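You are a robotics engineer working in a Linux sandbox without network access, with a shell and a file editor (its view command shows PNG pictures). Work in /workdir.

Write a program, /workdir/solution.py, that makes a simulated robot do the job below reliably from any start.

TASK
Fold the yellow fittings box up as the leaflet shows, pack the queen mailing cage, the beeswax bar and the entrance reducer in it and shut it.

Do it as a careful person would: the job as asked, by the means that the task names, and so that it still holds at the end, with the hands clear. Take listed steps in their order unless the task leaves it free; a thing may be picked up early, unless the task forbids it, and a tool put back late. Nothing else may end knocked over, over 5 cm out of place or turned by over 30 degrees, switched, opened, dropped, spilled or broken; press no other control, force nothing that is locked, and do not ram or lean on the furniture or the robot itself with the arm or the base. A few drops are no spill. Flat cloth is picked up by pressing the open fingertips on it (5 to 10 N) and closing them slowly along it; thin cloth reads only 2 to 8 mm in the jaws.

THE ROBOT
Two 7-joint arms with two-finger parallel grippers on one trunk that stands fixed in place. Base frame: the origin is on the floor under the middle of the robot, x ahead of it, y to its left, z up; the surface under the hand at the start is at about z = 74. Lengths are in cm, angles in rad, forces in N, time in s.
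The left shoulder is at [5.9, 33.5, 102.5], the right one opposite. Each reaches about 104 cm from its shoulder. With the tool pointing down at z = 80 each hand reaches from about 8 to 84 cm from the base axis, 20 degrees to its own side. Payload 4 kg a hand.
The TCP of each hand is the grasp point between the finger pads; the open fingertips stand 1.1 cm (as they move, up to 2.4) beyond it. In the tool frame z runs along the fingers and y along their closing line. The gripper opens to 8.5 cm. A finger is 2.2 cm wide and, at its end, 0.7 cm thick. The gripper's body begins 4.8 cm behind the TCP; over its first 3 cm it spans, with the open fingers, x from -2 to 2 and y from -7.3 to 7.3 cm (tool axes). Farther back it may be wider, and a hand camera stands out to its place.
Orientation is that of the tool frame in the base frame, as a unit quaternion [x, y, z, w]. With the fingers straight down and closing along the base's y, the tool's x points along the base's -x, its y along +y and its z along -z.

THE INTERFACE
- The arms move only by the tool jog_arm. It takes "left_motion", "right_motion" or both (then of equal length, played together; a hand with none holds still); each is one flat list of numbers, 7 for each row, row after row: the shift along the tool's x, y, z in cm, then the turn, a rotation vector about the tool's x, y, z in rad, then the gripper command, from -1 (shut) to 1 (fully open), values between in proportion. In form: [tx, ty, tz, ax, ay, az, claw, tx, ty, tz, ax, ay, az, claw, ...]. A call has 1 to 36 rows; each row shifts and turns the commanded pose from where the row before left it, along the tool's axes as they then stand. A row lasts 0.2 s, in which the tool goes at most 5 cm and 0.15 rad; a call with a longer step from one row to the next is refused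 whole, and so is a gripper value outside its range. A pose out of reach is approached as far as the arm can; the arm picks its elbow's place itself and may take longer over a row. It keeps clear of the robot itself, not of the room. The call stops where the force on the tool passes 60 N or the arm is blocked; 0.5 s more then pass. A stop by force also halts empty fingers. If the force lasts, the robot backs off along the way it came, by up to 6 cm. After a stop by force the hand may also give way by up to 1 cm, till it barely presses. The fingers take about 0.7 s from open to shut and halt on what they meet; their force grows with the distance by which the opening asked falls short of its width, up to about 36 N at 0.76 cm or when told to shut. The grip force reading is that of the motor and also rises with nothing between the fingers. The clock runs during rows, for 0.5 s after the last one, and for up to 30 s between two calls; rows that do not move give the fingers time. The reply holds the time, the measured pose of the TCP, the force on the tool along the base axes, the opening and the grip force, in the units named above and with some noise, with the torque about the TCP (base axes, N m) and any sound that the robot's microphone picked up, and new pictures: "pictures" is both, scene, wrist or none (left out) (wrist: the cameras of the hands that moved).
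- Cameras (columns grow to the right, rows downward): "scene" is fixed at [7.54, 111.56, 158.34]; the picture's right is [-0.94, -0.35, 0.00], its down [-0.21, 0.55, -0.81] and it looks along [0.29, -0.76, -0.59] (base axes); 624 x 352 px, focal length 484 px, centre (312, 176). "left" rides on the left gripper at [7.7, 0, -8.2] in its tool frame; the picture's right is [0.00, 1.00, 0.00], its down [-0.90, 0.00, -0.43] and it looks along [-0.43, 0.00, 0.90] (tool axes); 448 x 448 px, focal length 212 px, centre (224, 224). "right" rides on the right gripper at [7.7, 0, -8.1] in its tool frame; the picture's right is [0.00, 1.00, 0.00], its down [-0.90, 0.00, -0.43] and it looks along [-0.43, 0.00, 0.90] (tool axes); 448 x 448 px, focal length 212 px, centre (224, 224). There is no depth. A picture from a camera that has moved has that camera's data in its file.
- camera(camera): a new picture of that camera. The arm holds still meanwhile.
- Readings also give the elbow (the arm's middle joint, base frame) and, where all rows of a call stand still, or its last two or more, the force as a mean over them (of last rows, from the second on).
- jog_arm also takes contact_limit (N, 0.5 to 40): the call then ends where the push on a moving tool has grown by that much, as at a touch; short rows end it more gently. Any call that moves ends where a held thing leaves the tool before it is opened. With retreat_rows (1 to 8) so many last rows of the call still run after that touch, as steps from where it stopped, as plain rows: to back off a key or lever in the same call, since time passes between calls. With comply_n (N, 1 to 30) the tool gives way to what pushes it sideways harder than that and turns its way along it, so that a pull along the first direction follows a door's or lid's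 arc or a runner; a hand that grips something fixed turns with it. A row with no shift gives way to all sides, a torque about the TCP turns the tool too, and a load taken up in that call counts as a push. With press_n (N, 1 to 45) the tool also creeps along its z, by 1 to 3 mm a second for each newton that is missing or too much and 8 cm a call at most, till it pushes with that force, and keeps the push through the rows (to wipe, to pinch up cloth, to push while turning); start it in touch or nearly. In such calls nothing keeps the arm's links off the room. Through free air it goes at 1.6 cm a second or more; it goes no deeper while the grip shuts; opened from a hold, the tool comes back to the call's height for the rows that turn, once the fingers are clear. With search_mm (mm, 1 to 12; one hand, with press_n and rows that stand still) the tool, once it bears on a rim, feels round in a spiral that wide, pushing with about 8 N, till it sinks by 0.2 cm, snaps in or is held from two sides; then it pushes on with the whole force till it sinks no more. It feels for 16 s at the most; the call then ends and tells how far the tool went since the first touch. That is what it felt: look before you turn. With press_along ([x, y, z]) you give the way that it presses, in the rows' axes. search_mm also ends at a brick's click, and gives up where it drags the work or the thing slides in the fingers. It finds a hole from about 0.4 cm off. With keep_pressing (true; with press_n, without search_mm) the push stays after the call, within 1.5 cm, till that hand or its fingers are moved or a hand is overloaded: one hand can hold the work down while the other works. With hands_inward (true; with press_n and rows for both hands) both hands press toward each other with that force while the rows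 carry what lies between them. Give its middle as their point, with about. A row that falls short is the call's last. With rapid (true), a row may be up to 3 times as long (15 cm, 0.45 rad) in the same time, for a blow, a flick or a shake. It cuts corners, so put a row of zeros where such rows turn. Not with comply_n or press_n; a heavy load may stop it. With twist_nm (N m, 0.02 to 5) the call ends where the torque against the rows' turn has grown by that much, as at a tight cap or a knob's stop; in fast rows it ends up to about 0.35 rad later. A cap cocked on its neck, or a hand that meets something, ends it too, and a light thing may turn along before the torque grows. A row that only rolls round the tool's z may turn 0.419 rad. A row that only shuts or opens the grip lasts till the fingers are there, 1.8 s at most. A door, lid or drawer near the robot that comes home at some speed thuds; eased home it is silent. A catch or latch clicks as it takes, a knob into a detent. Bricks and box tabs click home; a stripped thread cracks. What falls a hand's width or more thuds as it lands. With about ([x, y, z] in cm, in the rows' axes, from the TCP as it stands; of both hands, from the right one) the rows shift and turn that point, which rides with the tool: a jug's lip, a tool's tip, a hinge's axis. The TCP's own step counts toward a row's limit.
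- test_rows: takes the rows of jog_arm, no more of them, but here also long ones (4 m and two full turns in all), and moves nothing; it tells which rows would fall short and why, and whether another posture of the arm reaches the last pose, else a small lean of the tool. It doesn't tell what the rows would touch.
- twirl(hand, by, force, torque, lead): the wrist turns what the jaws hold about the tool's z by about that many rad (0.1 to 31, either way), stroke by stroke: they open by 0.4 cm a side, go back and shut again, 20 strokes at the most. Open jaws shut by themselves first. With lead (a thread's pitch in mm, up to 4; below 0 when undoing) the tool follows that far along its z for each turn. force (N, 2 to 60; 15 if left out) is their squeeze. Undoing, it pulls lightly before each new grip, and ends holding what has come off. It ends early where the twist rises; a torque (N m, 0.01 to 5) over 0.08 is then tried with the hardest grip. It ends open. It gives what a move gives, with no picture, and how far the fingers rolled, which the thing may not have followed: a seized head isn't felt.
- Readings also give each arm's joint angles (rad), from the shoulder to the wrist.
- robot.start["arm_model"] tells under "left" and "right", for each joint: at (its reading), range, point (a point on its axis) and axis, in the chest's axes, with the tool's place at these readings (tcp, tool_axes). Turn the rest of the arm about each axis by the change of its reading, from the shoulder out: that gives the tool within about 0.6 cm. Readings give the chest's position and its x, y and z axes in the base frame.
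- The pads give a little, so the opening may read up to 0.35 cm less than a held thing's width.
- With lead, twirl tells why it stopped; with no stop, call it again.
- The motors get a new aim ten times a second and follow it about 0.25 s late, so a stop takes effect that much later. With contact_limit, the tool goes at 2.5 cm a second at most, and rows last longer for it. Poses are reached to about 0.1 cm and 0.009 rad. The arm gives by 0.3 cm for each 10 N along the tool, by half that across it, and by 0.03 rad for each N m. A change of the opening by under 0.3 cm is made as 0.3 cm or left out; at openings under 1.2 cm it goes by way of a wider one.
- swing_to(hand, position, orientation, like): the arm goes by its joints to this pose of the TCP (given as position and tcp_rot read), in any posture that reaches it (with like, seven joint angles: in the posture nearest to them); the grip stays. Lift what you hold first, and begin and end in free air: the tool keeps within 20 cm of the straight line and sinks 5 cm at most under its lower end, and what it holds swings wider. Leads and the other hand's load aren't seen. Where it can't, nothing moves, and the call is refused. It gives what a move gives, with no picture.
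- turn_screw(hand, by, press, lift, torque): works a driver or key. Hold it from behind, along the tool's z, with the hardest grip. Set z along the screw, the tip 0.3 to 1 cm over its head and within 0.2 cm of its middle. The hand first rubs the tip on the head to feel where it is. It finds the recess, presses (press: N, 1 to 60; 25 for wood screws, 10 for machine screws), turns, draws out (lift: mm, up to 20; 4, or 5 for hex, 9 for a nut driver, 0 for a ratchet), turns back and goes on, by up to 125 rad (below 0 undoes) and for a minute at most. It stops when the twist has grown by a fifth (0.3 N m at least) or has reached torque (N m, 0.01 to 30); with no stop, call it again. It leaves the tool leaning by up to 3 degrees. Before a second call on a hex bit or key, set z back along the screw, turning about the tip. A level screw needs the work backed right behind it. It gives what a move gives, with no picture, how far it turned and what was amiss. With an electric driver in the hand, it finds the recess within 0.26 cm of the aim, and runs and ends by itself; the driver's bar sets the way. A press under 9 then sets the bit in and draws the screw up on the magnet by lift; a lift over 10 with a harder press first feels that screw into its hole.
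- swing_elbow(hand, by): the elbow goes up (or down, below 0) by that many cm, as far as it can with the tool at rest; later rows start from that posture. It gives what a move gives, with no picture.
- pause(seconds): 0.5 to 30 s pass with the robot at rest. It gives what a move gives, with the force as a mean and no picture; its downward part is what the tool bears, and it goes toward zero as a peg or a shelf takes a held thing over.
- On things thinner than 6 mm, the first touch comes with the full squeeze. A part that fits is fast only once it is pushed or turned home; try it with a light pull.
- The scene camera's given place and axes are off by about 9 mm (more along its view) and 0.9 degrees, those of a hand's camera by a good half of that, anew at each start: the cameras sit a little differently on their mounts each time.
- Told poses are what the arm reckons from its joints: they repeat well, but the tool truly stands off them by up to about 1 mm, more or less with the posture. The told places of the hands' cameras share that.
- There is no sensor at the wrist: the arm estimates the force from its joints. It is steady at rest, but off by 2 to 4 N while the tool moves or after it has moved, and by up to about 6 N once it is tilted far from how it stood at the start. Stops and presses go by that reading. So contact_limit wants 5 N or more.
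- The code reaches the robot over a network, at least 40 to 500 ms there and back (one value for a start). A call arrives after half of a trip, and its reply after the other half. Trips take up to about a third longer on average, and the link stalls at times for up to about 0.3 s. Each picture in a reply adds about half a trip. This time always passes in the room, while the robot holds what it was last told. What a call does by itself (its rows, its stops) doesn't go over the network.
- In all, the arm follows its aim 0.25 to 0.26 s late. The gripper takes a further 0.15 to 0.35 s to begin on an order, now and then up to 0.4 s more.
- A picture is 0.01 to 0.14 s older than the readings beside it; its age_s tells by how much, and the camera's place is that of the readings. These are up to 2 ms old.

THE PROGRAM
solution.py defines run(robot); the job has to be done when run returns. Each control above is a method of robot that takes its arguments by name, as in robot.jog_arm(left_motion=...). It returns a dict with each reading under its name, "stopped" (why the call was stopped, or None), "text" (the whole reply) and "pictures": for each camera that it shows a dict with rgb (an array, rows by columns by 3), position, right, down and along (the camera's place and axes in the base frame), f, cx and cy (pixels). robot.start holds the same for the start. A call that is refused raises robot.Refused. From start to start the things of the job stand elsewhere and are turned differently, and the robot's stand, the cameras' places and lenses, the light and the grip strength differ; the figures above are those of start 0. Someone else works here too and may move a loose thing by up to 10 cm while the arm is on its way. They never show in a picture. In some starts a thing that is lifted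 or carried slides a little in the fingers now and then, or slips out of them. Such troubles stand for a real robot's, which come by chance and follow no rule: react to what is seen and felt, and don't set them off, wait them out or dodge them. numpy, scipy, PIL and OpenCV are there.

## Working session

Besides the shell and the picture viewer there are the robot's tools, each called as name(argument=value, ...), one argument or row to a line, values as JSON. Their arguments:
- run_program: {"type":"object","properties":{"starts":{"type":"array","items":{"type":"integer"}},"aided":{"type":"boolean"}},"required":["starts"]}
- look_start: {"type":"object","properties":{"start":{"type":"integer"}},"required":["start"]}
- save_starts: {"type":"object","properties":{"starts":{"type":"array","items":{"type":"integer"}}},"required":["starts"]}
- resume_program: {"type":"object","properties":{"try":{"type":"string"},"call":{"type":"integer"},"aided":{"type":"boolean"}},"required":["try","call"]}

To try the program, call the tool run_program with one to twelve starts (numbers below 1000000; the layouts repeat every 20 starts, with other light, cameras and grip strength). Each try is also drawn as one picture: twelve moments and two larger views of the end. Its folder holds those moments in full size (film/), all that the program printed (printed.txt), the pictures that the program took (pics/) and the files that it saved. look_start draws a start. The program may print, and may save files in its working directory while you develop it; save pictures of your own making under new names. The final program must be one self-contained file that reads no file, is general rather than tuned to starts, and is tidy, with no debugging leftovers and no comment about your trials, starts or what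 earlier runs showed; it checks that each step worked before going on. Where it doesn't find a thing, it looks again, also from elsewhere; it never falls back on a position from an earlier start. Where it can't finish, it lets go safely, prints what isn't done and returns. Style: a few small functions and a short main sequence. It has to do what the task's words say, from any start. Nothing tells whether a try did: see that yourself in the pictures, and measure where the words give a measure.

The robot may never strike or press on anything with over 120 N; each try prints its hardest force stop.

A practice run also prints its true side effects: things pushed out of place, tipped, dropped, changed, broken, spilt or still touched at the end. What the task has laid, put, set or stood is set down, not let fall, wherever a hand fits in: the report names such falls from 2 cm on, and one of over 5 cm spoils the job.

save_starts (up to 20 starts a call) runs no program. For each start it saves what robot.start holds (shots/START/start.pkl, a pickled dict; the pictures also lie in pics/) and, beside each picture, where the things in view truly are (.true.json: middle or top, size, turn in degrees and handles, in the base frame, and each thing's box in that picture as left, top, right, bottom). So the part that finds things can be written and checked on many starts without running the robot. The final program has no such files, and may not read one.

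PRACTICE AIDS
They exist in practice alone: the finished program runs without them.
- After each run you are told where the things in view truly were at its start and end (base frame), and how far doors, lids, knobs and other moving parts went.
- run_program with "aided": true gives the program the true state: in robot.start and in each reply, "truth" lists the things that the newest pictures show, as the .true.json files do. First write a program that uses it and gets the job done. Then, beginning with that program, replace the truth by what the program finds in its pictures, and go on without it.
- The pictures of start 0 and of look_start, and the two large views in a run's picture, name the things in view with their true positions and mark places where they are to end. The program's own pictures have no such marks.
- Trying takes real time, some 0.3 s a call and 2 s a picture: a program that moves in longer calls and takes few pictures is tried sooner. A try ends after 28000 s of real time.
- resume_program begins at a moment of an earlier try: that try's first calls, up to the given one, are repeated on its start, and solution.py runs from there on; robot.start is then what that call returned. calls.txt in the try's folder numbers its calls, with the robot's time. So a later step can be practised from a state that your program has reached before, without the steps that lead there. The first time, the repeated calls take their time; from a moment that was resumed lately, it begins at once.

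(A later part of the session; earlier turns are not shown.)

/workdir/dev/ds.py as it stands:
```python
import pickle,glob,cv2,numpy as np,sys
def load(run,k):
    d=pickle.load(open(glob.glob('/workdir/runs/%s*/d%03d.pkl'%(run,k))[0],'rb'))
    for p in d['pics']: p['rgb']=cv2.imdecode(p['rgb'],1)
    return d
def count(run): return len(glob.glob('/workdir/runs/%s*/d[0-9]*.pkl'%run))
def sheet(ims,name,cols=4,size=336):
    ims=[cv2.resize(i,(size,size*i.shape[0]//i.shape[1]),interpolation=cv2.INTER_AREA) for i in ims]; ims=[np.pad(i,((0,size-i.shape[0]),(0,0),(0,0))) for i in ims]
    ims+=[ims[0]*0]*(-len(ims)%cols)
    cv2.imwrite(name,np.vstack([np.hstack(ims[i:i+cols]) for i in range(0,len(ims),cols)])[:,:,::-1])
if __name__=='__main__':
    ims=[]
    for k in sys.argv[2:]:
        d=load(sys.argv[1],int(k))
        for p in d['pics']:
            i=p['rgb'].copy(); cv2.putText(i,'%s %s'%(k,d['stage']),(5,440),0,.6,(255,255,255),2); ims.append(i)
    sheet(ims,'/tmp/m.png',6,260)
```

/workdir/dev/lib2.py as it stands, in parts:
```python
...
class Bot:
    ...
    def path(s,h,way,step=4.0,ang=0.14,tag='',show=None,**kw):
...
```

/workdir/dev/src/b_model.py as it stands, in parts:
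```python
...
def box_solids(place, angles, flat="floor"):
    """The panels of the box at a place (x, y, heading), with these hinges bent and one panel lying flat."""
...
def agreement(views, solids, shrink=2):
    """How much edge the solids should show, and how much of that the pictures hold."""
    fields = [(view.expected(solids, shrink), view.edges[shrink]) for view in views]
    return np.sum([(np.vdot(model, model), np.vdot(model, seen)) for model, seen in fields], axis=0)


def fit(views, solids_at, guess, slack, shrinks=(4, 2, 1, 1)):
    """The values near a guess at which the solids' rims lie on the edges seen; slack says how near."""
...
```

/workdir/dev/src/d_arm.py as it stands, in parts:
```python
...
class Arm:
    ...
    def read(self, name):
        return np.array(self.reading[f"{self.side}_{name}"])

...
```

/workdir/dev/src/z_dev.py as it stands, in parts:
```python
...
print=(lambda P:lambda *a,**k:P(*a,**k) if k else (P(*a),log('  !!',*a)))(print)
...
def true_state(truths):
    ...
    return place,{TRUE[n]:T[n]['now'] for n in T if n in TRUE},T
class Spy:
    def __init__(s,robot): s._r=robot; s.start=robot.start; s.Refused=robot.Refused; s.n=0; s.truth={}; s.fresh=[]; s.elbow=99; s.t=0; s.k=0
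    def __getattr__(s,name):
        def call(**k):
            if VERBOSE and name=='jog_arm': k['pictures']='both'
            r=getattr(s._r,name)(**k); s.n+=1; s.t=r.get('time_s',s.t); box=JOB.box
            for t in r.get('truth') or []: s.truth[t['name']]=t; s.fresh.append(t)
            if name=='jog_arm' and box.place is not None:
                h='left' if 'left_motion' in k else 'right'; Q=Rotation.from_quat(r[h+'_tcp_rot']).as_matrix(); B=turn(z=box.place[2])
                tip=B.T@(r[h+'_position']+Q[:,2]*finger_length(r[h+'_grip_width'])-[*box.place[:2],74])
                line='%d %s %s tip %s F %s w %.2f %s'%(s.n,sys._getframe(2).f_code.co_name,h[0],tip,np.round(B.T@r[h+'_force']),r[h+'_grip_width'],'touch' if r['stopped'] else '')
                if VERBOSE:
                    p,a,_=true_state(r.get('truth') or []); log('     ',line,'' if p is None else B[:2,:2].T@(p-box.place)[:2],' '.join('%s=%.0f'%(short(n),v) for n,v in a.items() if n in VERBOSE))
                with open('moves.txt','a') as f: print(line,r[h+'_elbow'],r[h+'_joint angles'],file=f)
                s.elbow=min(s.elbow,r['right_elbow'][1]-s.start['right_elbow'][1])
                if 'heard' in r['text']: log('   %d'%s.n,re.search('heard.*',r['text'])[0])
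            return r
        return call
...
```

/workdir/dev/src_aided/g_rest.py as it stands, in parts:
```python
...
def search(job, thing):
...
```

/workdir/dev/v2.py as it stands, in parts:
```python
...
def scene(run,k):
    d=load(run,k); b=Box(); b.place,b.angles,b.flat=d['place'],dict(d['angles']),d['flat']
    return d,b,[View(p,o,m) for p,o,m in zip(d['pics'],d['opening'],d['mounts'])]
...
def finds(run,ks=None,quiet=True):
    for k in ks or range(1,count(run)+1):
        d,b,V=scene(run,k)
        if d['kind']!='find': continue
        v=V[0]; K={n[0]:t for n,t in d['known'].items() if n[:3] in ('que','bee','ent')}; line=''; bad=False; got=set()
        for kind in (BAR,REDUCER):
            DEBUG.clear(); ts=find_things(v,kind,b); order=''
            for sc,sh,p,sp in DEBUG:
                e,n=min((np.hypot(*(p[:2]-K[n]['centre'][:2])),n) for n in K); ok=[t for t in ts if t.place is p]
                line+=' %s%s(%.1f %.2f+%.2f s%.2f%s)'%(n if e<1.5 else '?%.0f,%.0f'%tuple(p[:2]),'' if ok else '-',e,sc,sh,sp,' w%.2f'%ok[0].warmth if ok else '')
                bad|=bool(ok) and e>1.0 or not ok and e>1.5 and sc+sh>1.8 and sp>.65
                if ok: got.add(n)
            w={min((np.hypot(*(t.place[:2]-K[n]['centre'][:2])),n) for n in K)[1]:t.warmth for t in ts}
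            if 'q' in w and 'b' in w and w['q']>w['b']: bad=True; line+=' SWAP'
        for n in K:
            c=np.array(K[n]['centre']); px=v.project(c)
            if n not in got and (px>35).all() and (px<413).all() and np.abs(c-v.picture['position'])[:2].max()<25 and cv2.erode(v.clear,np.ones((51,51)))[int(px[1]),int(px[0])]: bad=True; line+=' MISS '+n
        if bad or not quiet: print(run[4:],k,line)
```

View /tmp/m.png

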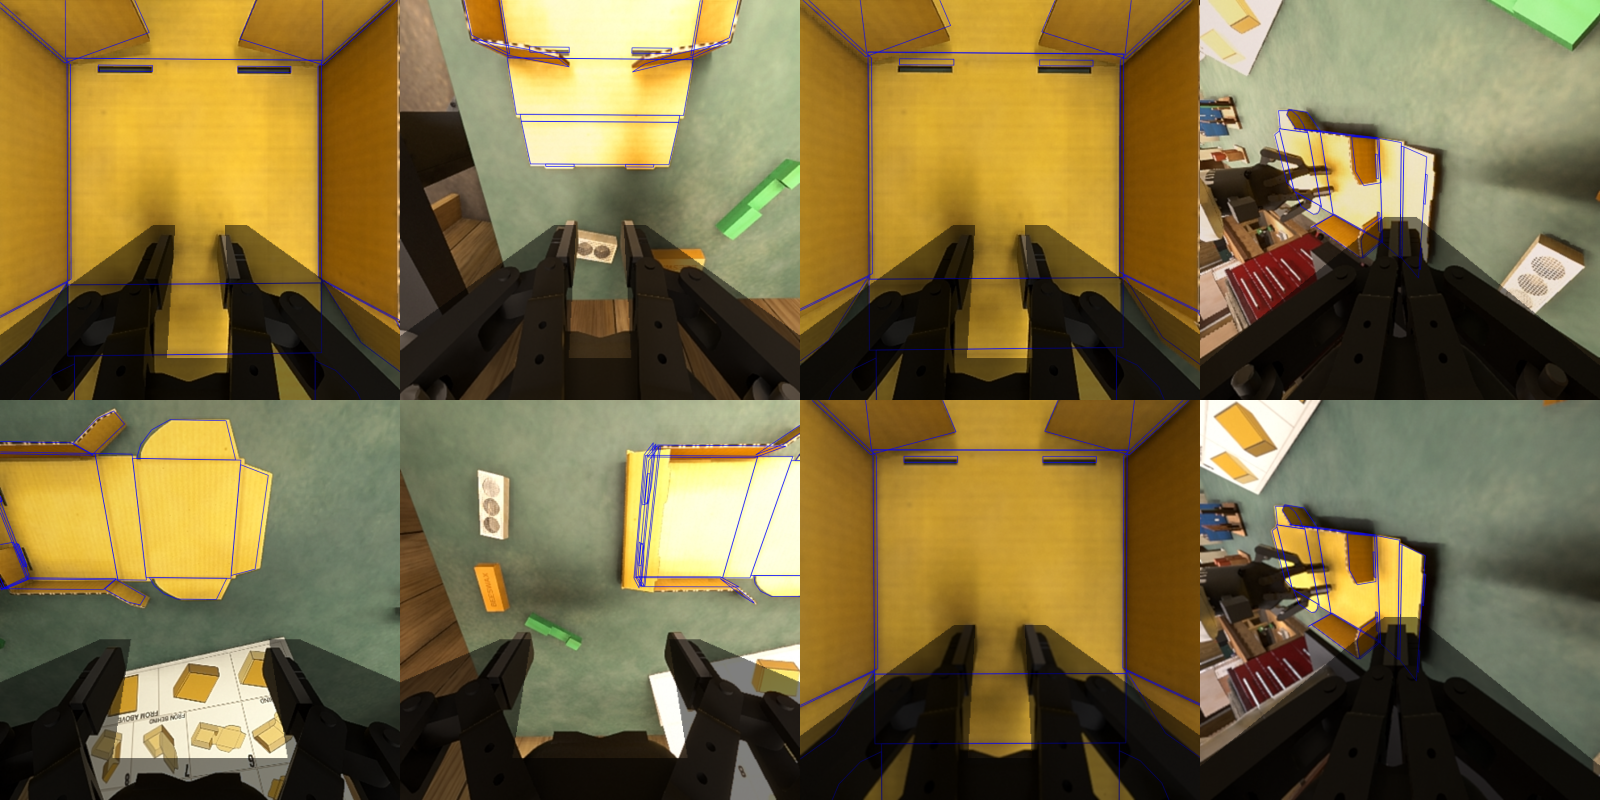

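```bash
cd /workdir; cat >> dev/v2.py <<'E'
src=open('/workdir/dev/src/z_dev.py').read(); exec(src[src.index('TRUE='):src.index('class Spy')])
def truth_of(d):
    p,a,_=true_state(d['truth']); return p,{**d['angles'],**a}
def errs(run,ks=None):
    """place error of each view alone, with true angles"""
    for k in ks or range(3,count(run)+1):
        d,b,V=scene(run,k)
        if d['kind']!='look' or d['flat']!='floor': continue
        P,A=truth_of(d)
        if P is None: continue
        out=''
        for v in V:
            x=fit([v],lambda t:box_solids(t,A),P,np.array([1,1,2.])); e,f=agreement([v],box_solids(x,A)); R=np.array(v.picture['right'])
            out+='  %s q%.2f yaw %4.0f z %2.0f'%(' '.join('%5.2f'%t for t in x-P),f/e,np.degrees(np.arctan2(-R[0],R[1])),v.picture['position'][2]-74)
        print('%2d %-12s'%(k,d['stage'][-12:]),out)
E
python3 -c "
exec(open('dev/v2.py').read()); errs('050_start2',range(9,50,1))"
```

```text
 9 e work place    0.07  0.13  0.03 q0.97 yaw   81 z 21   0.04 -0.13 -0.01 q0.91 yaw  -99 z 21
10 e work place    0.07  0.16  0.25 q0.98 yaw   90 z 21   0.03 -0.09  0.22 q0.88 yaw  -90 z 21
11 e work place    0.07  0.19  0.32 q0.96 yaw   -1 z 31  -0.03 -0.20  0.17 q0.97 yaw   -1 z 31
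12 he near side    0.05  0.10  0.28 q0.96 yaw  179 z 21   0.03 -0.02  0.13 q0.94 yaw   -1 z 24
13 he near side   -0.01  0.14  0.32 q0.97 yaw  179 z 11   0.00 -0.07  0.13 q0.89 yaw   -1 z 22
14 he near side   -0.01  0.10  0.03 q0.98 yaw  179 z 11  -0.03 -0.07  0.03 q0.86 yaw   -0 z 22
15 he near side   -0.01  0.12  0.03 q0.97 yaw  179 z 11  -0.05 -0.03 -0.05 q0.90 yaw   -0 z 22
16 he near side    0.06  0.20  0.25 q0.89 yaw   -1 z 31  -0.04 -0.16 -0.01 q0.85 yaw   -0 z 31
17 the far side    0.14  0.14  0.26 q0.96 yaw  180 z 24   0.01 -0.09  0.14 q0.92 yaw   -0 z 22
18 the far side    0.10  0.08  0.16 q0.89 yaw  180 z 21   0.02 -0.01  0.21 q0.70 yaw   -1 z 11
19 the far side    0.08  0.13  0.05 q0.82 yaw  180 z 21   0.04 -0.03  0.09 q0.65 yaw   -0 z 11
20 the far side    0.12  0.14  0.11 q0.83 yaw  180 z 21   0.03 -0.02  0.08 q0.64 yaw   -0 z 11
21 the far side    0.09  0.20  0.22 q0.88 yaw   -0 z 31   0.00 -0.15  0.03 q0.85 yaw   -0 z 31
22 e front ears    0.02  0.12  0.16 q0.90 yaw   90 z 24  -0.01 -0.17  0.07 q0.77 yaw   -0 z 31
23 e front ears    0.07  0.17  0.10 q0.76 yaw   89 z 13   0.04 -0.05  0.08 q0.78 yaw   -1 z 21
24 e front ears    0.01  0.17  0.14 q0.71 yaw   89 z 13   0.07 -0.19  0.23 q0.76 yaw   -1 z 22
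25 e front ears    0.13  0.20  0.21 q0.88 yaw   -0 z 31   0.01 -0.20 -0.03 q0.81 yaw   -0 z 31
26 eat its tabs    0.04  0.11  0.09 q0.84 yaw   89 z 24  -0.02 -0.21  0.06 q0.75 yaw   -0 z 31
27 eat its tabs    0.01  0.17 -0.04 q0.64 yaw   89 z 13   0.04 -0.16 -0.18 q0.73 yaw  -91 z 22
28 eat its tabs    0.04  0.13  0.09 q0.56 yaw   89 z 13  -0.03 -0.07  0.00 q0.49 yaw  180 z 19
29 eat its tabs    0.12  0.21  0.28 q0.83 yaw   -0 z 31  -0.01 -0.29  0.27 q0.60 yaw   -1 z 31
30 eat its tabs    0.05  0.13  0.16 q0.79 yaw   91 z 24   0.02 -0.31  0.32 q0.59 yaw   -1 z 31
31 eat its tabs    0.26  0.21  0.31 q0.51 yaw   90 z 13  -0.03 -0.39  0.23 q0.43 yaw  -90 z 22
32 eat its tabs    0.03  0.20  0.09 q0.56 yaw   90 z 13  -0.09  0.12  0.08 q0.63 yaw -180 z 19
33 eat its tabs    0.06  0.19  0.12 q0.83 yaw    0 z 31   0.00 -0.34  0.21 q0.70 yaw    1 z 31
34 eat its tabs    0.01  0.20 -0.06 q0.85 yaw   91 z 24  -0.01 -0.37  0.17 q0.65 yaw    1 z 31
35 eat its tabs    0.04  0.17 -0.05 q0.54 yaw   91 z 13   0.05 -0.48 -0.04 q0.61 yaw  -88 z 21
36 eat its tabs    0.05  0.18  0.07 q0.54 yaw   91 z 13  -0.04  0.05 -0.02 q0.60 yaw -178 z 19
37 eat its tabs    0.13  0.18  0.56 q0.84 yaw    1 z 31   0.03 -0.35  0.63 q0.72 yaw    1 z 31
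38 eat its tabs    0.03  0.19  0.37 q0.84 yaw   93 z 24  -0.01 -0.39  0.49 q0.67 yaw    1 z 31
39 eat its tabs    0.25  0.18  0.48 q0.46 yaw   93 z 13   0.10 -0.49  0.31 q0.56 yaw  -87 z 22
40 eat its tabs    0.24  0.19  0.10 q0.46 yaw   93 z 13  -0.01  0.02 -0.15 q0.61 yaw -176 z 19
41 eat its tabs    0.10  0.22  0.10 q0.81 yaw    4 z 31   0.01 -0.23 -0.07 q0.66 yaw    3 z 31
42 he back ears    0.07  0.20  0.19 q0.81 yaw    4 z 31   0.25 -0.19  0.52 q0.66 yaw -176 z 21
43 he back ears    0.02  0.08  0.07 q0.88 yaw  -86 z 23   0.34 -0.25  0.87 q0.37 yaw -176 z 13
44 he back ears    0.18  0.10  0.14 q0.85 yaw  -85 z 22   0.45 -0.13 -0.22 q0.35 yaw -176 z 13
45 he back ears    0.12  0.21  0.32 q0.75 yaw    5 z 31   0.03 -0.23  0.28 q0.49 yaw    5 z 31
46 he back wall    0.11  0.21  0.31 q0.74 yaw    5 z 31   0.25 -0.20  0.46 q0.43 yaw -175 z 21
47 he back wall   -0.01  1.29  0.47 q0.44 yaw    5 z 31  -0.04 -0.21  0.53 q0.40 yaw    5 z 31
48 the lid back    0.08  0.19  0.21 q0.72 yaw    5 z 31   0.24 -0.19  0.58 q0.37 yaw -175 z 22
49 the lid back    0.05  0.16  0.24 q0.77 yaw    5 z 31  -0.07 -0.23  0.11 q0.38 yaw    5 z 31
```

```bash
cd /workdir; grep -E "roll_front|grip|press|touch l" runs/050_start2/moves.txt | awk '$1>=240 && $1<=352' | cut -c1-75; echo;  grep -E "roll_front|grip|press|touch l" runs/050_start12/moves.txt | awk '$1>=255 && $1<=280' | cut -c1-75; grep -E "^(199|200|201) " runs/050_start2/calls.txt | cut -c1-300; ls runs/050_start2/ | grep -v "^d"
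```

```text
243 roll_front r tip [  4.45 -20.06   2.49] F [-1.  0. -1.] w 0.00  [37.99,
244 roll_front r tip [  4.46 -15.81   0.93] F [-0.  0. -1.] w 0.00  [38.89,
245 roll_front r tip [ 4.44 -8.94  6.27] F [-2.  1.  0.] w 5.35  [35.39, -2
246 roll_front r tip [ 4.52 -5.98  4.11] F [-2. -3.  2.] w 5.42  [36.31, -1
247 roll_front r tip [ 4.41 -7.12  1.88] F [-2.  1.  2.] w 1.93  [26.1, -2.
251 touch l tip [-4.86 -6.95  5.39] F [-2.  3.  2.] w 0.00 touch [24.39, 29
252 grip r tip [ 4.52 -7.14  1.94] F [ 0. -4. -0.] w 1.50  [26.31, -2.41, 1
253 press l tip [-4.86 -6.98  5.26] F [-5. 11. 36.] w 0.00  [24.2, 28.91, 1
254 grip r tip [ 4.52 -7.17  1.94] F [ 1. -4.  0.] w 1.50  [26.21, -2.31, 1
255 grip r tip [ 4.52 -7.18  1.95] F [ 2. -3. -1.] w 1.47  [26.2, -2.29, 12
256 press l tip [-4.82 -7.09  5.27] F [-6.  9. 36.] w 0.00  [24.2, 28.91, 1
257 grip r tip [ 4.53 -7.2   1.95] F [ 1. -4.  0.] w 1.47  [26.11, -2.3, 12
258 grip r tip [ 4.53 -7.21  1.93] F [ 1. -5. -0.] w 1.44  [26.21, -2.4, 12
259 press l tip [-4.8  -7.12  5.27] F [-4.  7. 32.] w 0.00  [24.21, 28.8, 1
260 grip r tip [ 4.54 -7.21  1.93] F [ 1. -4.  0.] w 1.44  [26.21, -2.4, 12
261 grip r tip [ 4.42 -7.05  2.01] F [-0. -1.  0.] w 3.46  [26.11, -2.29, 1
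275 touch l tip [-0.04  4.91  0.77] F [-2.  2.  4.] w 3.04 touch [30.92, 50
276 press l tip [-0.01  4.91  0.67] F [-7.  2. 29.] w 3.11  [31.0, 50.0, 13
289 roll_front r tip [  4.54 -20.1    2.58] F [-1.  1.  1.] w 0.00  [39.12,
290 roll_front r tip [  4.45 -15.84   0.99] F [ 0.  1. -0.] w 0.00  [40.19,
291 roll_front r tip [ 4.54 -8.97  6.4 ] F [0. 1. 0.] w 5.35  [36.62, -22.9
292 roll_front r tip [ 4.59 -6.02  4.32] F [-1. -1.  2.] w 5.84  [37.5, -20
293 roll_front r tip [ 4.78 -7.46  2.85] F [-2. -6. 12.] w 3.60  [27.2, -2.
297 touch l tip [-4.95 -7.    5.52] F [-2.  4.  1.] w 0.00 touch [24.4, 30.
298 grip r tip [ 4.82 -7.23  3.4 ] F [-3. -3.  4.] w 2.90  [27.31, -3.29, 1
299 press l tip [-4.88 -7.08  5.34] F [-6.  8. 34.] w 0.00  [24.41, 29.7, 1
300 grip r tip [ 4.77 -7.31  3.73] F [-2. -1. -0.] w 2.55 touch [27.11, -3.
301 grip r tip [ 4.79 -7.26  3.46] F [-4. -6. 20.] w 2.80  [27.09, -3.09, 1
302 grip r tip [ 4.83 -7.22  3.35] F [-3. -5. 20.] w 2.87  [27.2, -3.1, 123
303 press l tip [-4.81 -7.09  5.32] F [-5.  6. 35.] w 0.00  [24.4, 29.61, 1
304 grip r tip [ 4.78 -7.2   3.39] F [-2. -1. -0.] w 2.90 touch [27.09, -3.
305 grip r tip [ 4.83 -7.14  3.18] F [-3. -3. 17.] w 3.04  [27.21, -3.0, 12
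306 grip r tip [ 4.86 -7.11  3.13] F [-1. -3. 16.] w 3.04  [27.2, -3.0, 123
307 press l tip [-4.76 -7.14  5.28] F [-5.  6. 35.] w 0.00  [24.51, 29.6, 1
308 grip r tip [ 4.9  -7.08  3.15] F [-2. -0.  2.] w 3.04 touch [27.19, -3.
309 grip r tip [ 4.89 -7.07  3.12] F [-0. -1. 15.] w 3.04  [27.39, -3.0, 12
310 grip r tip [ 4.92 -7.08  3.41] F [-3. -1.  4.] w 3.95  [27.3, -3.1, 123
324 touch l tip [-0.02  5.03  0.79] F [-1.  2.  3.] w 3.04 touch [30.51, 50
325 press l tip [0.05 5.02 0.69] F [-4.  4. 29.] w 3.11  [30.58, 50.69, 131
338 roll_front r tip [  4.53 -20.04   2.5 ] F [0. 1. 1.] w 0.00  [39.5, -31
339 roll_front r tip [  4.63 -15.83   0.95] F [-0.  0.  1.] w 0.00  [40.42,
340 roll_front r tip [ 4.57 -8.91  6.3 ] F [-0.  0.  0.] w 5.35  [36.99, -2
341 roll_front r tip [ 4.63 -6.16  4.28] F [-1. -4.  3.] w 5.56  [37.8, -20
342 roll_front r tip [ 4.58 -7.3   2.42] F [-4. -4. 10.] w 1.47  [27.6, -2.
346 touch l tip [-4.83 -6.97  5.51] F [0. 3. 2.] w 0.00 touch [24.1, 29.5, 
347 grip r tip [ 4.66 -7.12  2.41] F [-1. -1. -0.] w 1.19  [27.59, -2.78, 1
348 press l tip [-4.8  -6.95  5.45] F [-6.  9. 35.] w 0.00  [24.0, 29.01, 1
349 grip r tip [ 4.58 -7.12  2.41] F [-1. -2. -1.] w 1.23  [27.52, -2.8, 12
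350 grip r tip [ 4.66 -7.12  2.55] F [-2.  1. -1.] w 3.53  [27.58, -2.79, 1

261 roll_front r tip [  4.57 -19.98   2.65] F [1. 2. 1.] w 0.00  [39.29, -3
262 roll_front r tip [  4.55 -15.86   0.99] F [2. 1. 0.] w 0.00  [41.4, -36
263 roll_front r tip [ 4.53 -8.94  6.43] F [1. 0. 3.] w 5.39  [37.19, -28.4
264 roll_front r tip [ 4.54 -5.97  4.51] F [-1. -2. 10.] w 5.48  [38.8, -26
265 roll_front r tip [ 4.61 -6.49  2.79] F [1. 0. 2.] w 2.55 touch [22.48, 
266 roll_front r tip [ 4.62 -7.2   2.16] F [ 0. -1.  9.] w 1.07  [22.51, -3
270 touch l tip [-4.96 -6.97  5.59] F [1. 2. 2.] w 0.00 touch [19.91, 26.01
271 grip r tip [ 4.6  -7.25  1.99] F [1. 1. 2.] w 0.93  [22.5, -3.1, 126.98
272 press l tip [-4.96 -7.11  5.5 ] F [-4.  5. 35.] w 0.00  [19.9, 25.49, 1
273 grip r tip [ 4.55 -7.25  2.01] F [-1. -0.  1.] w 1.25  [22.52, -3.1, 12
274 grip r tip [ 4.59 -7.29  2.02] F [2. 0. 1.] w 0.96  [22.6, -3.21, 127.1
275 press l tip [-4.85 -7.01  5.27] F [-4.  7. 34.] w 0.00  [19.99, 25.1, 1
276 grip r tip [ 4.53 -7.25  2.05] F [-1. -2.  1.] w 1.28  [22.5, -3.19, 12
277 grip r tip [ 4.58 -7.21  2.13] F [0. 0. 0.] w 3.48  [22.6, -3.09, 127.1
199 422.8 s jog_arm
200 426.3 s jog_arm
201 428.9 s jog_arm
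calls.txt
film
film.png
log.txt
moves.txt
pics
printed.txt
solution.py
state_0.pk
state_118.pk
state_154.pk
state_177.pk
state_2.pk
state_30.pk
state_360.pk
state_386.pk
state_405.pk
state_420.pk
state_452.pk
state_497.pk
state_59.pk
state_81.pk
```

```bash
cd /workdir; grep -n -i "stop\|60" runs/050_start12/calls.txt | grep -v "^[0-9]*:[0-9]* [0-9.]* s [a-z_]*$" | head; awk '$1>=522' runs/050_start12/moves.txt | cut -c1-105 | head -60; cat > /tmp/w.py <<'E'
import pickle,numpy as np,cv2,sys
sys.path.insert(0,'/workdir/dev'); from ds import sheet
ims=[]
for i in (0,2,3,7,10,12,16,9):
    S=pickle.load(open('/workdir/shots/%d/start.pkl'%i,'rb')); p=S['pictures']['right']; im=p['rgb'].copy()
    A=np.array([p['right'],p['down'],p['along']]).T
    for y,c in ((-40,(255,0,0)),(-50,(0,255,0)),(-60,(0,128,255)),(-70,(255,255,0))):
        P=np.array([[x,y,0] for x in np.arange(-10,90,4)],float); s=(P-p['position'])@A; px=p['f']*s[:,:2]/s[:,2:]+224
        for q in px: cv2.circle(im,tuple(np.int32(q)),1,c,-1)
    cv2.putText(im,'%d el %.0f'%(i,S['right_elbow'][1]),(5,440),0,.7,(255,255,255),2); ims.append(im)
sheet(ims,'/tmp/m.png',4,400)
E
python3 /tmp/w.py
```

```text
522 rise r tip [0.01 0.15 8.88] F [-1.  0.  0.] w 2.81  [19.59, -1.89, 127.29] [1.176, 0.934, 0.382, 1.04
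523 rise r tip [ 0.06  0.16 11.05] F [-1.  1. -1.] w 2.81  [19.5, -2.4, 127.98] [1.171, 0.913, 0.382, 1.0
524 travel r tip [-3.06 -7.97 10.5 ] F [1. 2. 2.] w 1.51  [25.39, -18.0, 136.59] [0.681, 0.621, 0.108, 2.
527 shut_lid r tip [-2.95 -7.93  5.53] F [-1.  3.  1.] w 1.51  [28.58, -15.29, 133.2] [0.682, 0.75, 0.106
528 touch r tip [-2.93 -7.99  4.55] F [-2.  1.  2.] w 1.51 touch [29.2, -14.79, 132.49] [0.684, 0.775, 0.
529 press r tip [-2.95 -7.82  4.46] F [-3. -2. 15.] w 1.59  [29.6, -14.71, 132.1] [0.677, 0.789, 0.11, 2.
532 travel l tip [ 3.   33.36  6.45] F [-1.  2. -1.] w 0.00  [20.79, 66.5, 123.18] [-1.138, 1.061, -0.387
533 shut_lid l tip [ 3.01  2.74 11.05] F [-1.  4. -2.] w 0.00  [25.0, 55.2, 132.71] [-0.841, 0.777, -0.61
534 shut_lid l tip [ 3.03 -0.59 13.89] F [-1.  4. -2.] w 8.44  [25.01, 51.71, 134.99] [-0.754, 0.696, -0.
535 shut_lid l tip [ 3.04 -3.1  10.45] F [-2.  2.  1.] w 8.41  [24.3, 33.4, 140.31] [0.01, 0.456, -0.251,
536 shut_lid l tip [ 3.1  -2.25  9.77] F [-1. -2.  3.] w 6.23  [23.6, 29.5, 140.58] [0.227, 0.442, -0.105
537 shut_lid l tip [ 3.12 -3.22  6.11] F [ 0. -3.  3.] w 6.23  [25.49, 18.41, 136.81] [0.665, 0.616, 0.12
538 shut_lid l tip [ 3.01 -3.81  6.7 ] F [-0.  0.  3.] w 7.45  [26.1, 25.99, 138.8] [0.361, 0.531, -0.058
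539 shut_lid r tip [ -2.94 -13.68   9.27] F [-1.  2.  2.] w 1.51  [27.0, -19.99, 136.58] [0.578, 0.625, 0
540 shut_lid l tip [ 3.13 -3.99  5.38] F [0. 1. 4.] w 7.45  [27.6, 28.4, 138.3] [0.236, 0.555, -0.145, 2.
541 rise l tip [ 3.07 -3.88 21.93] F [-0.  2. -1.] w 7.45  [16.6, 31.28, 143.19] [0.213, 0.26, -0.152, 1.
542 rise r tip [ -2.96 -13.65  10.99] F [-1.  2.  0.] w 1.51  [25.61, -20.81, 137.7] [0.579, 0.578, 0.148
543 travel l tip [ 5.98 20.95 22.02] F [-0. -1.  0.] w 8.53  [16.2, 43.2, 142.0] [-0.735, 0.358, -0.698, 
544 rise r tip [ -3.01 -13.64  21.93] F [-1.  3. -0.] w 1.51  [17.13, -25.72, 142.41] [0.62, 0.319, 0.187
545 travel r tip [  5.99 -13.98  21.99] F [1. 2. 0.] w 8.53  [25.21, -16.6, 136.21] [0.73, 0.644, -0.098,
549 travel r tip [-3.02 -7.92 10.4 ] F [-1.  2. -1.] w 1.51  [37.9, -33.8, 130.0] [-0.002, 0.871, -0.92, 
552 shut_lid r tip [-2.96 -7.91  5.48] F [-2.  2.  0.] w 1.51  [43.79, -36.69, 120.51] [-0.075, 1.141, -1
553 touch r tip [-2.98 -7.92  4.58] F [-1.  2.  1.] w 1.51 touch [44.52, -36.89, 119.1] [-0.079, 1.178, -
554 press r tip [-2.97 -7.85  4.46] F [-3.  0. 15.] w 1.59  [44.91, -37.41, 117.99] [-0.091, 1.206, -1.10
557 travel l tip [ 2.96 33.43  6.56] F [-1.  2. -1.] w 0.00  [25.93, 62.7, 124.61] [-0.965, 1.018, -0.056
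558 shut_lid l tip [ 3.03  2.9  10.96] F [-1.  1. -2.] w 0.00  [27.71, 48.8, 134.9] [-0.609, 0.696, -0.26
559 shut_lid l tip [ 3.03 -0.63 13.65] F [-2.  2. -2.] w 8.41  [26.7, 45.19, 137.0] [-0.51, 0.614, -0.304
560 shut_lid l tip [ 3.03 -3.08 10.27] F [-1.  1.  0.] w 8.41  [23.8, 30.2, 140.51] [0.185, 0.442, -0.024
561 shut_lid l tip [ 3.08 -2.05  9.48] F [-1. -0. -0.] w 6.15  [22.91, 26.7, 140.5] [0.387, 0.442, 0.112,
562 shut_lid l tip [ 2.99 -3.08  5.86] F [ 0. -1.  2.] w 6.15  [23.89, 15.52, 136.29] [0.796, 0.632, 0.32
563 shut_lid l tip [ 3.04 -3.81  6.46] F [ 0. -1.  1.] w 7.48  [25.21, 23.3, 138.61] [0.496, 0.534, 0.127
564 shut_lid r tip [ -2.78 -13.68   9.3 ] F [-1.  3.  0.] w 1.51  [38.5, -40.19, 128.2] [-0.192, 0.925, -
565 shut_lid l tip [ 3.03 -3.93  5.26] F [-1.  0.  4.] w 7.48  [26.69, 25.49, 138.3] [0.37, 0.55, 0.035, 
566 rise l tip [ 3.01 -3.82 21.9 ] F [ 0.  0. -0.] w 7.48  [16.0, 29.42, 143.2] [0.4, 0.253, 0.079, 1.82,
567 rise r tip [ -2.77 -13.73  10.92] F [-1.  1.  0.] w 1.51  [36.18, -38.91, 131.21] [-0.168, 0.833, -0.
568 travel l tip [ 6.08 20.99 21.83] F [0. 0. 1.] w 8.53  [16.31, 43.82, 141.78] [-0.763, 0.374, -0.733, 
569 rise r tip [ -2.75 -13.71  22.05] F [0. 3. 0.] w 1.51  [21.91, -34.02, 141.4] [-0.019, 0.398, -0.634,
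570 travel r tip [  5.97 -14.    21.88] F [ 1.  1. -2.] w 8.53  [32.6, -21.82, 133.09] [0.424, 0.768, -0.
574 travel r tip [-2.98 -7.87 10.46] F [0. 1. 1.] w 1.51  [36.98, -33.61, 130.9] [0.005, 0.841, -0.867, 2
577 shut_lid r tip [-2.92 -7.94  5.44] F [-0.  2.  1.] w 1.51  [44.11, -37.99, 119.6] [-0.106, 1.166, -1.
578 touch r tip [-2.89 -7.95  4.56] F [-1.  1.  2.] w 1.51 touch [44.7, -38.1, 118.31] [-0.108, 1.199, -1
579 press r tip [-2.9  -7.87  4.47] F [ 0. -2. 14.] w 1.59  [44.99, -38.59, 117.2] [-0.12, 1.225, -1.134,
582 travel l tip [ 3.05 33.32  6.35] F [-1.  3. -1.] w 0.00  [25.21, 63.0, 124.99] [-0.986, 1.009, -0.08,
583 shut_lid l tip [ 3.04  2.73 11.07] F [-1.  2. -2.] w 0.00  [27.3, 49.52, 134.8] [-0.639, 0.7, -0.319,
584 shut_lid l tip [ 3.03 -0.7  13.99] F [-1.  2. -3.] w 8.47  [26.19, 45.7, 137.09] [-0.538, 0.609, -0.3
585 shut_lid l tip [ 3.11 -3.13 10.57] F [-1.  1.  0.] w 8.47  [23.49, 30.5, 140.69] [0.175, 0.435, -0.05
586 shut_lid l tip [ 3.07 -2.15  9.75] F [-2. -0.  0.] w 6.23  [22.58, 26.89, 140.58] [0.384, 0.433, 0.08
587 shut_lid l tip [ 3.09 -3.21  6.16] F [ 0. -1.  2.] w 6.23  [23.8, 15.82, 136.51] [0.791, 0.627, 0.291
588 shut_lid l tip [ 3.07 -3.94  6.75] F [ 0. -2. -0.] w 7.45  [24.9, 23.49, 138.78] [0.49, 0.527, 0.101,
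589 shut_lid r tip [ -2.91 -13.62   9.37] F [-0.  2.  1.] w 1.51  [37.71, -40.01, 129.2] [-0.194, 0.895, 
590 shut_lid l tip [ 3.07 -4.07  5.35] F [ 0. -1.  0.] w 7.39  [26.7, 25.59, 138.39] [0.367, 0.548, 0.009
591 rise l tip [ 3.05 -3.89 22.1 ] F [-0.  0. -0.] w 7.45  [15.89, 29.42, 143.18] [0.396, 0.251, 0.056, 1
592 rise r tip [ -2.92 -13.63  10.93] F [-1.  2. -1.] w 1.51  [34.89, -37.8, 132.72] [-0.138, 0.782, -0.8
593 travel l tip [ 6.1  20.91 22.  ] F [0. 0. 2.] w 8.53  [16.0, 42.59, 142.21] [-0.714, 0.344, -0.679, 1
594 rise r tip [ -2.95 -13.66  22.05] F [0. 1. 1.] w 1.51  [21.5, -33.91, 141.59] [-0.014, 0.386, -0.599,
595 travel r tip [  6.04 -13.93  21.94] F [-1.  2.  0.] w 8.53  [32.21, -22.2, 133.59] [0.415, 0.749, -0.
```

View /tmp/m.png

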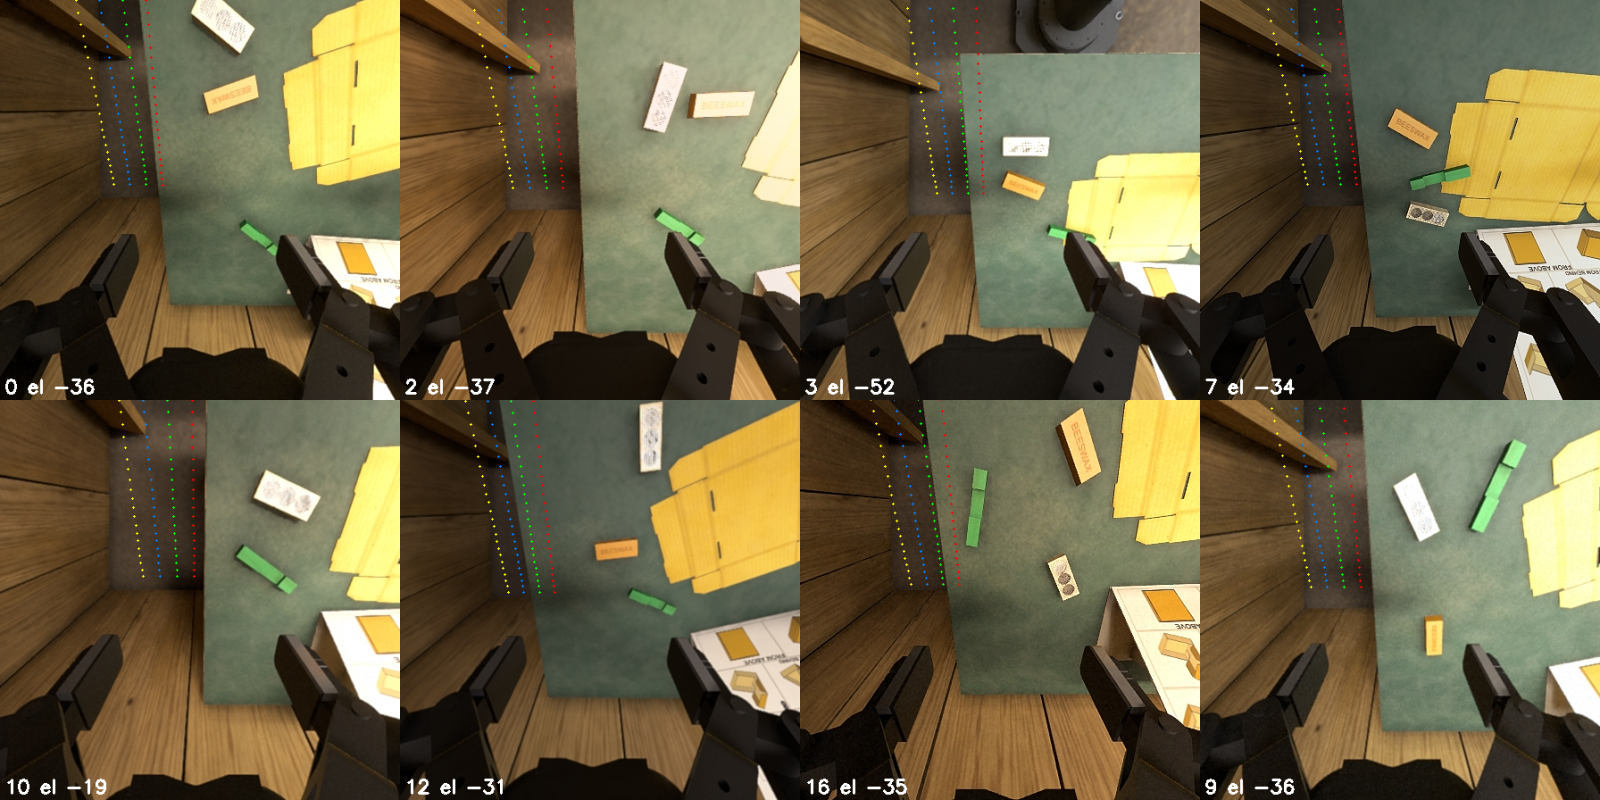

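```bash
cd /workdir; awk '$1>=96 && $1<=140' runs/050_start12/moves.txt | cut -c1-150; python3 - <<'E'
import re
for l in open('/workdir/runs/050_start12/moves.txt'):
    F=[float(x) for x in re.search(r'F \[(.*?)\]',l)[1].split()]
    if max(map(abs,F))>24 and 'press' not in l: print(l[:150].strip())
E
grep -v "jog_arm$\|camera$" runs/050_start12/calls.txt | head -20
```

```text
97 travel l tip [-2.06 21.96 11.01] F [0. 0. 2.] w 2.99  [9.6, 35.91, 144.3] [-0.553, 0.113, -0.361, 2.443, 0.08, 0.588, 1.3]
98 travel r tip [-2.01 -1.93 11.04] F [0. 1. 0.] w 2.96  [22.91, -8.81, 132.49] [0.979, 0.777, -0.061, 1.264, 0.049, 1.1, 0.925]
101 travel l tip [-2.03 22.01  1.5 ] F [-0.  1.  1.] w 2.99  [24.61, 40.59, 139.41] [-0.363, 0.501, -0.18, 2.482, 0.325, 0.276, 1.052]
102 touch l tip [-1.91 22.02  0.51] F [-0. -0.  2.] w 2.99 touch [25.98, 40.81, 138.61] [-0.346, 0.539, -0.155, 2.48, 0.339, 0.243, 1.044]
103 travel r tip [-1.96 -1.99  1.55] F [ 2.  2. -0.] w 2.96  [24.99, -6.0, 128.51] [0.974, 0.904, -0.065, 1.346, 0.066, 0.892, 0.915]
104 touch r tip [-2.04 -1.99  0.35] F [2. 1. 0.] w 2.96 touch [25.31, -5.61, 127.91] [0.974, 0.923, -0.066, 1.353, 0.07, 0.866, 0.911]
105 traced l tip [-9.5  18.89  0.32] F [ 1. -0.  4.] w 3.04 touch [25.82, 41.89, 138.51] [-0.396, 0.545, -0.168, 2.475, 0.393, 0.209, 1.098]
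106 rise l tip [-9.52 18.82 10.86] F [1. 0. 0.] w 2.99  [12.2, 38.69, 143.69] [-0.665, 0.208, -0.461, 2.346, 0.134, 0.675, 1.339]
107 rise r tip [-1.24 -3.68 11.01] F [ 1.  2. -0.] w 2.96  [23.11, -8.51, 132.11] [0.979, 0.791, -0.068, 1.237, 0.059, 1.114, 0.846]
108 travel l tip [-1.93 22.   10.98] F [0. 1. 1.] w 2.99  [15.92, 41.91, 142.4] [-0.688, 0.33, -0.492, 2.173, 0.248, 0.689, 1.6]
109 travel r tip [-2.04 -1.97 10.94] F [ 2.  1. -0.] w 2.96  [21.9, -6.81, 131.31] [1.044, 0.815, 0.009, 1.185, -0.003, 1.141, 0.532]
112 travel r tip [-2.   -2.04 11.05] F [1. 2. 1.] w 2.96  [23.5, -8.89, 132.21] [0.962, 0.785, -0.096, 1.248, 0.075, 1.107, 0.89]
115 travel l tip [-2.08 22.05  1.51] F [-0.  0. -0.] w 2.99  [24.21, 41.5, 139.4] [-0.412, 0.501, -0.218, 2.48, 0.408, 0.271, 1.005]
116 touch l tip [-1.97 22.03  0.49] F [1. 0. 1.] w 2.99 touch [25.81, 41.61, 138.59] [-0.386, 0.541, -0.183, 2.48, 0.428, 0.234, 0.993]
117 travel r tip [-2.   -1.97  1.47] F [1. 0. 0.] w 2.96  [25.5, -6.02, 128.2] [0.962, 0.915, -0.094, 1.328, 0.094, 0.899, 0.874]
118 touch r tip [-1.94 -1.99  0.35] F [2. 0. 2.] w 2.96 touch [25.81, -5.59, 127.59] [0.96, 0.934, -0.094, 1.332, 0.098, 0.878, 0.873]
119 traced l tip [ 0.15 23.2   0.29] F [-8. -2. 17.] w 3.13  [26.51, 47.28, 136.3] [-0.586, 0.641, -0.379, 2.203, 0.609, 0.403, 1.381]
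120 rise l tip [ 0.56 23.36  0.63] F [1. 1. 0.] w 2.99 touch [26.19, 47.32, 136.49] [-0.592, 0.634, -0.389, 2.194, 0.606, 0.415, 1.389]
121 rise l tip [ 0.13 23.16 11.02] F [0. 1. 0.] w 2.99  [16.9, 45.11, 141.32] [-0.798, 0.407, -0.641, 2.096, 0.361, 0.749, 1.599]
122 rise r tip [-1.53 -0.41 11.04] F [ 1.  1. -1.] w 2.96  [21.8, -5.89, 130.5] [1.059, 0.841, 0.021, 1.129, -0.007, 1.157, 0.422]
123 travel l tip [-2.   22.02 10.96] F [1. 1. 1.] w 2.99  [15.49, 43.69, 141.99] [-0.798, 0.356, -0.63, 2.169, 0.321, 0.705, 1.52]
124 travel r tip [-1.96 -2.04 10.97] F [ 1.  2. -1.] w 2.96  [22.19, -7.11, 131.4] [1.031, 0.813, -0.012, 1.189, 0.012, 1.14, 0.527]
127 travel r tip [-2.01 -2.   10.92] F [-0.  1.  0.] w 2.96  [23.1, -6.71, 130.5] [1.012, 0.843, -0.045, 1.131, 0.038, 1.168, 0.648]
130 travel l tip [-2.03 21.89  1.45] F [-0.  0.  1.] w 2.99  [23.8, 45.59, 138.39] [-0.59, 0.552, -0.333, 2.34, 0.559, 0.326, 1.199]
131 touch l tip [-2.02 22.03  0.33] F [-0. -0.  1.] w 2.99 touch [25.21, 45.5, 137.79] [-0.553, 0.581, -0.281, 2.351, 0.593, 0.278, 1.173]
132 travel r tip [-1.94 -1.97  1.47] F [-0.  1.  1.] w 2.96  [24.83, -4.09, 126.6] [1.009, 0.962, -0.049, 1.213, 0.051, 0.965, 0.639]
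133 touch r tip [-1.98 -1.99  0.36] F [0. 1. 2.] w 2.96 touch [25.1, -3.8, 126.01] [1.009, 0.977, -0.051, 1.22, 0.052, 0.944, 0.637]
134 traced l tip [-0.69 21.21  0.25] F [-8.  4. 15.] w 3.13  [27.01, 45.8, 136.57] [-0.524, 0.63, -0.374, 2.236, 0.634, 0.393, 1.286]
135 rise l tip [-0.28 21.02  0.66] F [ 0. -1. -1.] w 2.99 touch [26.5, 46.21, 136.78] [-0.55, 0.623, -0.401, 2.231, 0.62, 0.4, 1.307]
136 rise l tip [-0.71 21.19 11.  ] F [ 0.  0. -0.] w 2.99  [16.99, 44.18, 141.51] [-0.756, 0.391, -0.653, 2.126, 0.365, 0.75, 1.534]
137 rise r tip [-2.02 -2.33 10.94] F [ 1.  1. -1.] w 2.96  [21.6, -7.4, 132.0] [1.04, 0.792, 0.0, 1.234, 0.014, 1.094, 0.417]
138 travel l tip [-1.96 22.06 11.03] F [ 1. -0. -0.] w 2.99  [15.51, 43.91, 141.99] [-0.803, 0.36, -0.639, 2.166, 0.328, 0.712, 1.513]
139 travel r tip [-1.99 -2.03 10.95] F [1. 2. 0.] w 2.96  [22.49, -7.31, 131.39] [1.018, 0.813, -0.035, 1.189, 0.026, 1.138, 0.52]
307 579.0 s swing_to
327 638.4 s swing_to
330 647.7 s swing_to
344 688.8 s swing_to
446 898.7 s swing_to
464 950.5 s swing_to
546 1127.9 s swing_to
571 1201.4 s swing_to
596 1272.0 s swing_to
```

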